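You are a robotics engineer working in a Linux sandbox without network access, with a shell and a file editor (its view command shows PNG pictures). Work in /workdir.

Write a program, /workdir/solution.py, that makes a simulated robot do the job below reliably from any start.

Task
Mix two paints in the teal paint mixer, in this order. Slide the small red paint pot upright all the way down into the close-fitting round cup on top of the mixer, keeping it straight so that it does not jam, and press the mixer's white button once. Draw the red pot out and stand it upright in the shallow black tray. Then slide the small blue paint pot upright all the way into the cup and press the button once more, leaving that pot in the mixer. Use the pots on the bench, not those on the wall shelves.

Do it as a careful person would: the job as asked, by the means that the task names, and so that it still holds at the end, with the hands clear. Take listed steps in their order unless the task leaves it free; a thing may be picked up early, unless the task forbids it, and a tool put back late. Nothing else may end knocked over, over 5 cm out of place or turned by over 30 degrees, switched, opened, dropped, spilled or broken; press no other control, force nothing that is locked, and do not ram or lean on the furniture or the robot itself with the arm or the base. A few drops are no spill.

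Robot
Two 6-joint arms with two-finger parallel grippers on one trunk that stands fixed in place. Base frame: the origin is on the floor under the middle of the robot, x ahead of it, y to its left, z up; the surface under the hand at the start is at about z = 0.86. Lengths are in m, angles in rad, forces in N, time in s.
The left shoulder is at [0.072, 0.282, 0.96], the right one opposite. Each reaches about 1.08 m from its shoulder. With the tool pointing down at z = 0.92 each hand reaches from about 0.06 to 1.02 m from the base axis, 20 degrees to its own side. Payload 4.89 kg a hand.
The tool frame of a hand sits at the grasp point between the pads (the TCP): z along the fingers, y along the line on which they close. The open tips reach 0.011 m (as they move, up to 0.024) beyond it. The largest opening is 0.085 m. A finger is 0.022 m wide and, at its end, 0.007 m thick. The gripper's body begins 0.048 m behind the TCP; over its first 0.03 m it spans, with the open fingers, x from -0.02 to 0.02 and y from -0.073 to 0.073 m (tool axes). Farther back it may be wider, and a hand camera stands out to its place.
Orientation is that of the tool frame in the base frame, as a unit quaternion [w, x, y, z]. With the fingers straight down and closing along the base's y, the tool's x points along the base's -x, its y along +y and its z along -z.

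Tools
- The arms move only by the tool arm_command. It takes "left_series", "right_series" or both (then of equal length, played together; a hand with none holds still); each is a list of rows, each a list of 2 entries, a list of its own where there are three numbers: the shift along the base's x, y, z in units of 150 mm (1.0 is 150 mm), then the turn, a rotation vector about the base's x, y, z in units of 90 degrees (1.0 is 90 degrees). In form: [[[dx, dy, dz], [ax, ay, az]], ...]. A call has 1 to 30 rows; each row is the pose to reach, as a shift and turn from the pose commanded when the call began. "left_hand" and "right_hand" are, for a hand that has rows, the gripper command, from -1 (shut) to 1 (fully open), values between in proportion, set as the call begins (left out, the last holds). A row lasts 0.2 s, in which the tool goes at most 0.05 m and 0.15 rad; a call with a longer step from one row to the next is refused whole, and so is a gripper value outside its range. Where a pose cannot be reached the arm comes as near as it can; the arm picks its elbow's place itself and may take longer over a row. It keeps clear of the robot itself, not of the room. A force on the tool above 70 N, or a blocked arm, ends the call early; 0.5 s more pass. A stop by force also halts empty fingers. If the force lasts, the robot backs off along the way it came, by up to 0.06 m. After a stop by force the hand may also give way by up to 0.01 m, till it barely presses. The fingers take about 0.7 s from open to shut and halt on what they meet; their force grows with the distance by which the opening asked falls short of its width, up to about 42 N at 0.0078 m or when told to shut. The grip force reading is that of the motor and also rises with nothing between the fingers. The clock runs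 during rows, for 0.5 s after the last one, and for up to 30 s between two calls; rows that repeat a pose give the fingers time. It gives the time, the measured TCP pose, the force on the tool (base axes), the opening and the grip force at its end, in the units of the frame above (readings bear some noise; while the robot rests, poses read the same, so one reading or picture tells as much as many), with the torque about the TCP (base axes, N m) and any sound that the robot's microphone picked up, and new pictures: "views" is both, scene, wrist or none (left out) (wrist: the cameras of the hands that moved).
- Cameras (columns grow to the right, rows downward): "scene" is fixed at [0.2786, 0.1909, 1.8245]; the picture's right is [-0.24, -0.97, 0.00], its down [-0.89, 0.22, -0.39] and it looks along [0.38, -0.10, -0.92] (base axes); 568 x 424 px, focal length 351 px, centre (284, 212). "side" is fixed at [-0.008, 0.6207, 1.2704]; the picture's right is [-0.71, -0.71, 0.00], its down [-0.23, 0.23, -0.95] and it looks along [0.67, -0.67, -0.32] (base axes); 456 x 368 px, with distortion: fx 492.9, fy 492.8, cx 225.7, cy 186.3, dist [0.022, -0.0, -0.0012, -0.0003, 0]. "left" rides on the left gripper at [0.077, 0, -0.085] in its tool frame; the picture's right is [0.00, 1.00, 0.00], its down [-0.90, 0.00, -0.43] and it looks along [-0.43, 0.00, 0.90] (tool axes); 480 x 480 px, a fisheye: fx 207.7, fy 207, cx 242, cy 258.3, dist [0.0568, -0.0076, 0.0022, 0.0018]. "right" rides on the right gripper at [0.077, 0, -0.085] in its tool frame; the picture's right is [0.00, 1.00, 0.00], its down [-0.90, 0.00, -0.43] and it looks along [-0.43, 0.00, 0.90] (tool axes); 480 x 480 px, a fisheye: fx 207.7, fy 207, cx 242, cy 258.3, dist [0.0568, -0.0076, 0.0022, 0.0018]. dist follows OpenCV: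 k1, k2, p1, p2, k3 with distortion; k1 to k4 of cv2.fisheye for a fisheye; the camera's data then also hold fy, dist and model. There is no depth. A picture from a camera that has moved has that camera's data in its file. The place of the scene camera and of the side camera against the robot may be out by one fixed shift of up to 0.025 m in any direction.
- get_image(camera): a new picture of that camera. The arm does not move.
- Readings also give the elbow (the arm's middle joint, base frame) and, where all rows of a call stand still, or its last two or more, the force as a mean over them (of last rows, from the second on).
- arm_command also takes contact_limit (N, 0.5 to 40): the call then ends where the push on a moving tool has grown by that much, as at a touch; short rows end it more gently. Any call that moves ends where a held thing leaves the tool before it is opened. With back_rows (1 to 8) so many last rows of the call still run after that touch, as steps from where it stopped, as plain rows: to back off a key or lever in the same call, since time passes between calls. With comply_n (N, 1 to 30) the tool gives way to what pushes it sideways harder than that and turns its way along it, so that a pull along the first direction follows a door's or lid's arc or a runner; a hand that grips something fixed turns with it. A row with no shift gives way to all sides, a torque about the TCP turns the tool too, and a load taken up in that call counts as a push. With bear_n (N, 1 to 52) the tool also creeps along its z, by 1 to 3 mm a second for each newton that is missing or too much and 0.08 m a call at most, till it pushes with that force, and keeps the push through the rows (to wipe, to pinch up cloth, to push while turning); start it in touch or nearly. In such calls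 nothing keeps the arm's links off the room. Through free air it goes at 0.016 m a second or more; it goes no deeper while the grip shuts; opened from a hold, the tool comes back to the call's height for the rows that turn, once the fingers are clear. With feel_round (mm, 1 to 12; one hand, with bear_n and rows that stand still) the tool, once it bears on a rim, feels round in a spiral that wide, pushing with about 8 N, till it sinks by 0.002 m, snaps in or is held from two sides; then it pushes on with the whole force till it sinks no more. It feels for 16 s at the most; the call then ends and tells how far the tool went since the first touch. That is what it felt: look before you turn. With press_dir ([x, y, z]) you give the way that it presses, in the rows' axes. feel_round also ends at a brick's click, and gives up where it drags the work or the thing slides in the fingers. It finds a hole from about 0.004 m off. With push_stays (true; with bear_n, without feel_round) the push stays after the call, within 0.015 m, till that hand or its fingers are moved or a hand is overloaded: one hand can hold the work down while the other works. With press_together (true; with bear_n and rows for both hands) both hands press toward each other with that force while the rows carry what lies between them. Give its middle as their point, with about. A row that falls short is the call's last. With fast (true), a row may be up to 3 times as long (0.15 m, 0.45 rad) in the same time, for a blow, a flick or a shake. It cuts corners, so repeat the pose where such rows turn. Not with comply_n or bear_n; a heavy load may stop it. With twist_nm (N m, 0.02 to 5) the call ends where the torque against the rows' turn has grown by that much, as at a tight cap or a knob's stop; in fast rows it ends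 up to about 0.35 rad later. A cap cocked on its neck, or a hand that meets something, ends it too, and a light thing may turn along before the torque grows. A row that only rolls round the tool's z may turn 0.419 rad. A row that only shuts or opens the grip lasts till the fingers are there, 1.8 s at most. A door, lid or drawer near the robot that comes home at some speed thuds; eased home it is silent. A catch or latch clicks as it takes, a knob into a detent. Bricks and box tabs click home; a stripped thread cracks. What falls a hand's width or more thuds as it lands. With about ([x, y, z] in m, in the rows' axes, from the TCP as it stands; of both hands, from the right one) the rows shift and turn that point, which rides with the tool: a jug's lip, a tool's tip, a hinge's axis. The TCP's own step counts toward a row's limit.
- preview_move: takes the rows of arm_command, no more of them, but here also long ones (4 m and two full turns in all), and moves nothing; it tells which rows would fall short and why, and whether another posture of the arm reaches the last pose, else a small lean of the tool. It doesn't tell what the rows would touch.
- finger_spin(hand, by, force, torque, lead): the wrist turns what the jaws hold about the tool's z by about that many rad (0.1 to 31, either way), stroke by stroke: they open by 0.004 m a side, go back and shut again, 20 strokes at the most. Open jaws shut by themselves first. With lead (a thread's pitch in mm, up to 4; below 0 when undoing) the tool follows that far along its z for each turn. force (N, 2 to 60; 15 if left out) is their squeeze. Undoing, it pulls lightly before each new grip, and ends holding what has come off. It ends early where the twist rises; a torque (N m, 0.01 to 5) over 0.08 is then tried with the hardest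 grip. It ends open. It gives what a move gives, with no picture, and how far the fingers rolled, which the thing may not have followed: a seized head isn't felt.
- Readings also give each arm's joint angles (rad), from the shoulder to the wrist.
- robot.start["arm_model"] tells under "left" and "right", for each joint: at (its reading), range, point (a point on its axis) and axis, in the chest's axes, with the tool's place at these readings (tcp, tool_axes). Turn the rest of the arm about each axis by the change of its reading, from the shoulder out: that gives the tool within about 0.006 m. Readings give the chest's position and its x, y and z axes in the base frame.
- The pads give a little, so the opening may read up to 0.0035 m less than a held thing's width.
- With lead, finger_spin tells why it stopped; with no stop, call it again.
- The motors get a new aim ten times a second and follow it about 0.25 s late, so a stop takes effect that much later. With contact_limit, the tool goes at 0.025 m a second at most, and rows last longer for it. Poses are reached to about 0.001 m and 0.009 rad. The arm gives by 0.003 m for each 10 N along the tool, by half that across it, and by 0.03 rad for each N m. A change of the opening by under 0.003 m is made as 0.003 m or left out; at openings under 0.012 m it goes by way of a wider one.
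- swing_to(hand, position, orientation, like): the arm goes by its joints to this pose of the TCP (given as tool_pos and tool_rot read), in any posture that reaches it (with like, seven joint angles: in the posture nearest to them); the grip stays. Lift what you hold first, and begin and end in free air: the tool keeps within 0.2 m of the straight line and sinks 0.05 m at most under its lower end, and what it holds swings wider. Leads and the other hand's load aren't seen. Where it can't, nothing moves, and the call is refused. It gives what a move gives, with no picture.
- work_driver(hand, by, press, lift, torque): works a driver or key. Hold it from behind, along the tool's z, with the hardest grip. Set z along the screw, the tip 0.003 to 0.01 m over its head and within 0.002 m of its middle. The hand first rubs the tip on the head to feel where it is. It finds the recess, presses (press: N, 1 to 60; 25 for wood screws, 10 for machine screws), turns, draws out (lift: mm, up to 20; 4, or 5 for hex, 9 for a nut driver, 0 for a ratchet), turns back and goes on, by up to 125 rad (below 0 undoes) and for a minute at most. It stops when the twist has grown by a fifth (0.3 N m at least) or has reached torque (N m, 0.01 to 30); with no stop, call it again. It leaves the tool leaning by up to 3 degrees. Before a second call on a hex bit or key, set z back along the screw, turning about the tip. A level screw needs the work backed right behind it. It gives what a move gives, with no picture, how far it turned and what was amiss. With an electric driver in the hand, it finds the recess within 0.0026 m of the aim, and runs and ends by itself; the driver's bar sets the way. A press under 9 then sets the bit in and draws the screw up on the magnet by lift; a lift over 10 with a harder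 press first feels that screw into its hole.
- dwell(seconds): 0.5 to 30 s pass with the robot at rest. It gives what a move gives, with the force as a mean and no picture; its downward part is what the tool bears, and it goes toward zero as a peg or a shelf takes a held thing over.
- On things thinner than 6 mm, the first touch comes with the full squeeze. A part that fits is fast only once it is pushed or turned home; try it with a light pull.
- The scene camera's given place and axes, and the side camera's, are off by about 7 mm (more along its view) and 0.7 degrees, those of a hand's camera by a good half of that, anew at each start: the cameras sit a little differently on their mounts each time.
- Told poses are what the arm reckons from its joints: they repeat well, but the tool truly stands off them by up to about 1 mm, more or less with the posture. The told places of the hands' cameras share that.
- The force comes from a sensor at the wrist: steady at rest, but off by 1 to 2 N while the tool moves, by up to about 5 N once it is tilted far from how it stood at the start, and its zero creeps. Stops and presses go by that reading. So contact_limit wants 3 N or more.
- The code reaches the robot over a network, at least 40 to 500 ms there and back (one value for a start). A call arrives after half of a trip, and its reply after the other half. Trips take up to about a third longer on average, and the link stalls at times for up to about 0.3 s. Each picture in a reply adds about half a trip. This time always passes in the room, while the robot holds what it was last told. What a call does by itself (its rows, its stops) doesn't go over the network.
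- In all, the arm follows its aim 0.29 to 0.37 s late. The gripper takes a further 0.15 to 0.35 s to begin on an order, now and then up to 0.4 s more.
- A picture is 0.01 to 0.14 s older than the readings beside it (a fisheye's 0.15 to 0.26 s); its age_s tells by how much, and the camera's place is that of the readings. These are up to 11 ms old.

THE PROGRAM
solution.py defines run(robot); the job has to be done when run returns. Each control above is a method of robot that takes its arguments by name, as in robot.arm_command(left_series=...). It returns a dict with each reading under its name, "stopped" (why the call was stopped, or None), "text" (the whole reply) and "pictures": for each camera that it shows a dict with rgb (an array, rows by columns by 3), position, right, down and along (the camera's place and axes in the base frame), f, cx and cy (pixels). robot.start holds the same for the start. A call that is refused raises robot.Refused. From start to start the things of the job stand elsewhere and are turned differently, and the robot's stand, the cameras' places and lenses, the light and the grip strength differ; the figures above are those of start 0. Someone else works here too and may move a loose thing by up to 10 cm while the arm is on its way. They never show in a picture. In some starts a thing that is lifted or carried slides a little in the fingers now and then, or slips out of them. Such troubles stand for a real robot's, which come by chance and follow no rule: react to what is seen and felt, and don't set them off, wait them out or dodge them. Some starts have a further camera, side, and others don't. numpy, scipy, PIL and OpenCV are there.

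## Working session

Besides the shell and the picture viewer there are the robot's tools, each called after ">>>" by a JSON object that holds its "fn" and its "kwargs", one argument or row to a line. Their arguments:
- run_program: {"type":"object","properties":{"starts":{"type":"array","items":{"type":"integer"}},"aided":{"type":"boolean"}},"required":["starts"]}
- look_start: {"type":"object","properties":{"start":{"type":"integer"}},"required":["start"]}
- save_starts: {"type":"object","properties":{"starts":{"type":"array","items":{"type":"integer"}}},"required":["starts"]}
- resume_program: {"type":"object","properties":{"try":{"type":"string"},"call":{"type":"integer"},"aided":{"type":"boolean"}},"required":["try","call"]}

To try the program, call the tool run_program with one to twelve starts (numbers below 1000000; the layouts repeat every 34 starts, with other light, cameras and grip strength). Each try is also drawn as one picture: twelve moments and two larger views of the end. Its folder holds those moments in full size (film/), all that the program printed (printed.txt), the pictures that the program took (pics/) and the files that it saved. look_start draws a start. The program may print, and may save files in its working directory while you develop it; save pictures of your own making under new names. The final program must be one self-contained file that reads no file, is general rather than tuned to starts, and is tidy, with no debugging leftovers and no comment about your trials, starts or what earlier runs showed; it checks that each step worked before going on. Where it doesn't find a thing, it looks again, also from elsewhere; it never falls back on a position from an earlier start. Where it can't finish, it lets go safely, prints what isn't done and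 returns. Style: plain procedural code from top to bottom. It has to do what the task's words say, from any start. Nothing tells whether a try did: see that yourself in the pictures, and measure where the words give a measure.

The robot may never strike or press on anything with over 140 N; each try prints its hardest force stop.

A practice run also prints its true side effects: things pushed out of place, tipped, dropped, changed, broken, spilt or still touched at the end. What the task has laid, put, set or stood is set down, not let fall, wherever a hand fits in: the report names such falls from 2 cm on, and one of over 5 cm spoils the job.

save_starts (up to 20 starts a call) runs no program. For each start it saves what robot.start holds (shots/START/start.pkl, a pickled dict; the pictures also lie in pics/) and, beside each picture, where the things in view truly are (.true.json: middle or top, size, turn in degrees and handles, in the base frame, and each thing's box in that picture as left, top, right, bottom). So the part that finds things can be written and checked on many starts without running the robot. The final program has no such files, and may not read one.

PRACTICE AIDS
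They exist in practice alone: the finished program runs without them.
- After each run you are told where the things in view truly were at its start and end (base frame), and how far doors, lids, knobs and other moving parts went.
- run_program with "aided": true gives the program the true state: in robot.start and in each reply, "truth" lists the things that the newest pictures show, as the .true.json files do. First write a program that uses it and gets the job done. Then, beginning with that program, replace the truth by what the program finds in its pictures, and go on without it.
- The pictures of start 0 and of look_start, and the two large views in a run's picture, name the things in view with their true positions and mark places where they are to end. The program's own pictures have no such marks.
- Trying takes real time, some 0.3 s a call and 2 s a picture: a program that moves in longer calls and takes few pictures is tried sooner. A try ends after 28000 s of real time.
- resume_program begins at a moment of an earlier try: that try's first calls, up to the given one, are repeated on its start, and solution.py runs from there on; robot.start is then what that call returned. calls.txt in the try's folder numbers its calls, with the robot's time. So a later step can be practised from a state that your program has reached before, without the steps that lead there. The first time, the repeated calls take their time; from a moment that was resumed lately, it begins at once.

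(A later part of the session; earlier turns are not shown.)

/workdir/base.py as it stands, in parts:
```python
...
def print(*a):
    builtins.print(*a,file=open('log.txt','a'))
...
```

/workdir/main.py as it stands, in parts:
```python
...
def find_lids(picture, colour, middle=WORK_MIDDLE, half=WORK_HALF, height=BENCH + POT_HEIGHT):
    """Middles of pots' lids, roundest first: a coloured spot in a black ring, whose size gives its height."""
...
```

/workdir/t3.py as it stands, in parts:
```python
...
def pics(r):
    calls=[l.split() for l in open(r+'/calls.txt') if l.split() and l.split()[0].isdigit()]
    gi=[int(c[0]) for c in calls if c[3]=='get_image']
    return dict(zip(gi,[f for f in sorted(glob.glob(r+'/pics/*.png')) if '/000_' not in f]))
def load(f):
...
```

View /workdir/v/a.png

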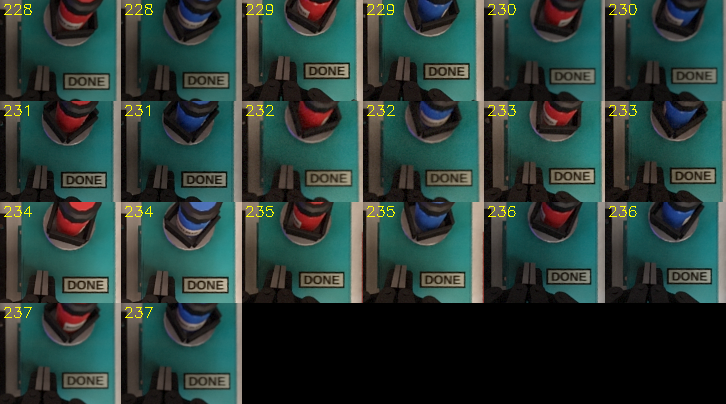

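View /workdir/v/m.png

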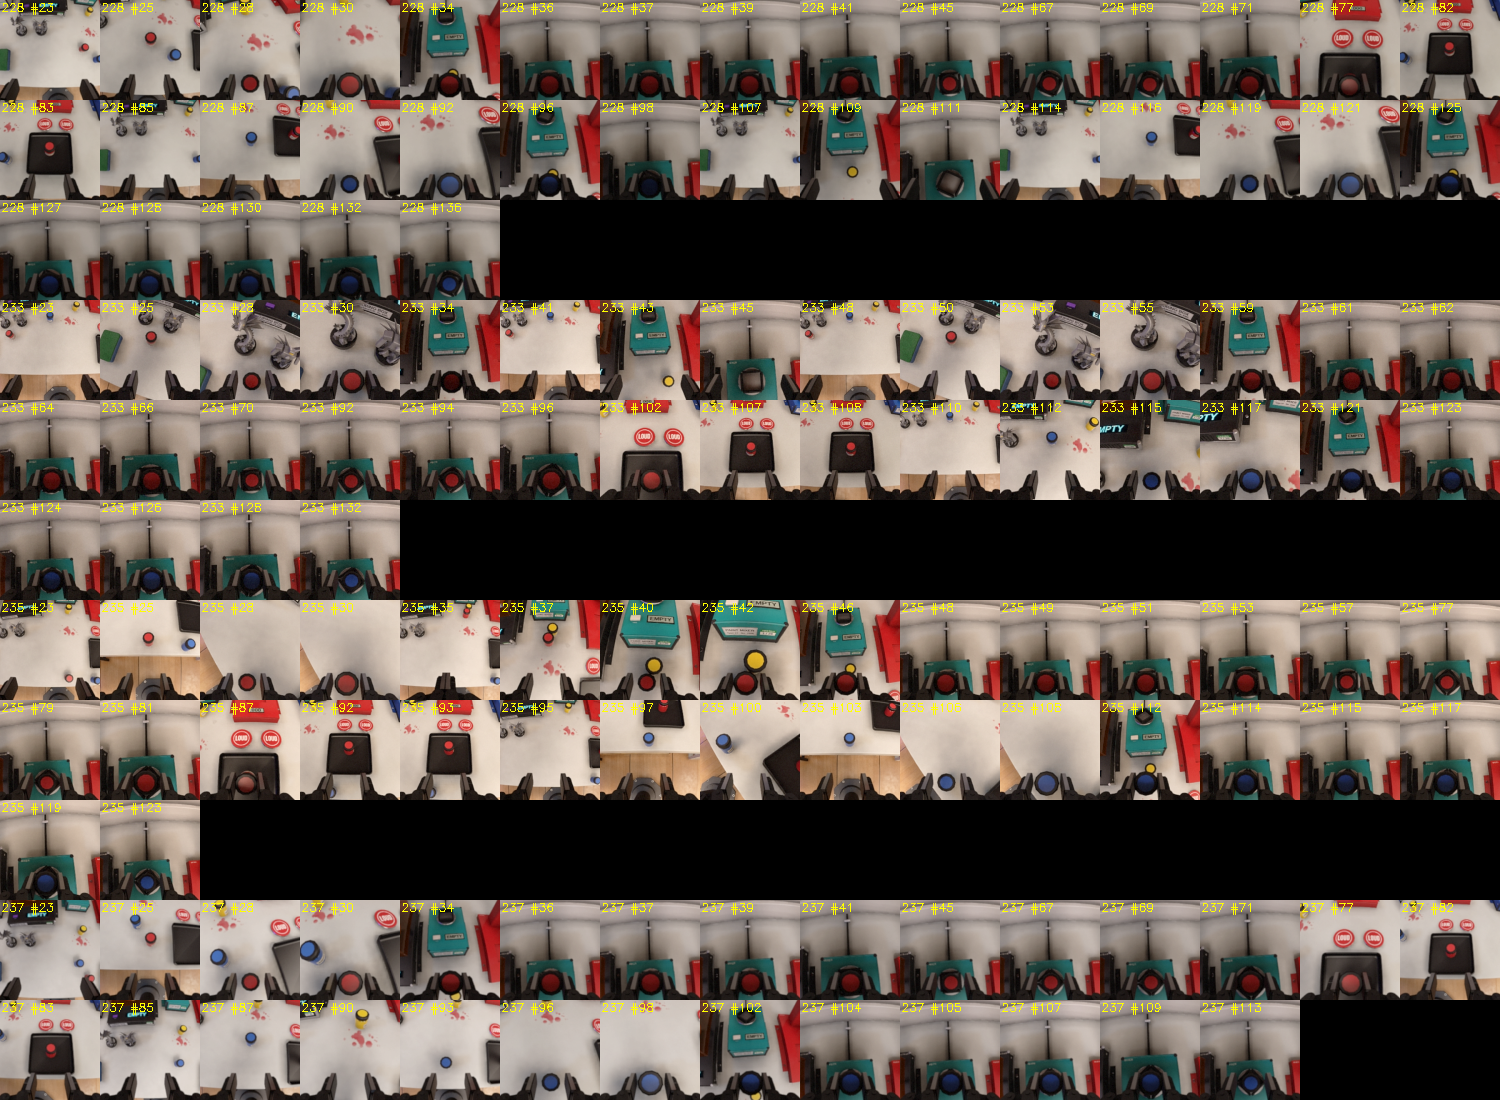

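```bash
cd /workdir && python - <<'E'
import numpy as np, main as M
from t3 import pics,load
for r,c,ks in (('030_start228','blue',(92,96,98,125)),('030_start233','red',(30,34,59))):
    P=pics('runs/'+r)
    for k in ks:
        p=load(P[k]); t=p['tcp']
        l=M.find_lids(p,c,t,0.045,t[2]-0.005)
        print(r,k,[np.round(x-t,4) for x in l])
E
```

```text
030_start228 92 [array([0.0028, 0.0008, 0.0047])]
030_start228 96 [array([ 0.0027,  0.0016, -0.0006])]
030_start228 98 [array([-0.0003,  0.0018, -0.004 ])]
030_start228 125 [array([0.003 , 0.0014, 0.0048])]
030_start233 30 [array([0.0079, 0.0014, 0.0013])]
030_start233 34 [array([ 0.0061, -0.0015, -0.0088])]
030_start233 59 [array([ 0.008 , -0.0016,  0.0018])]
```

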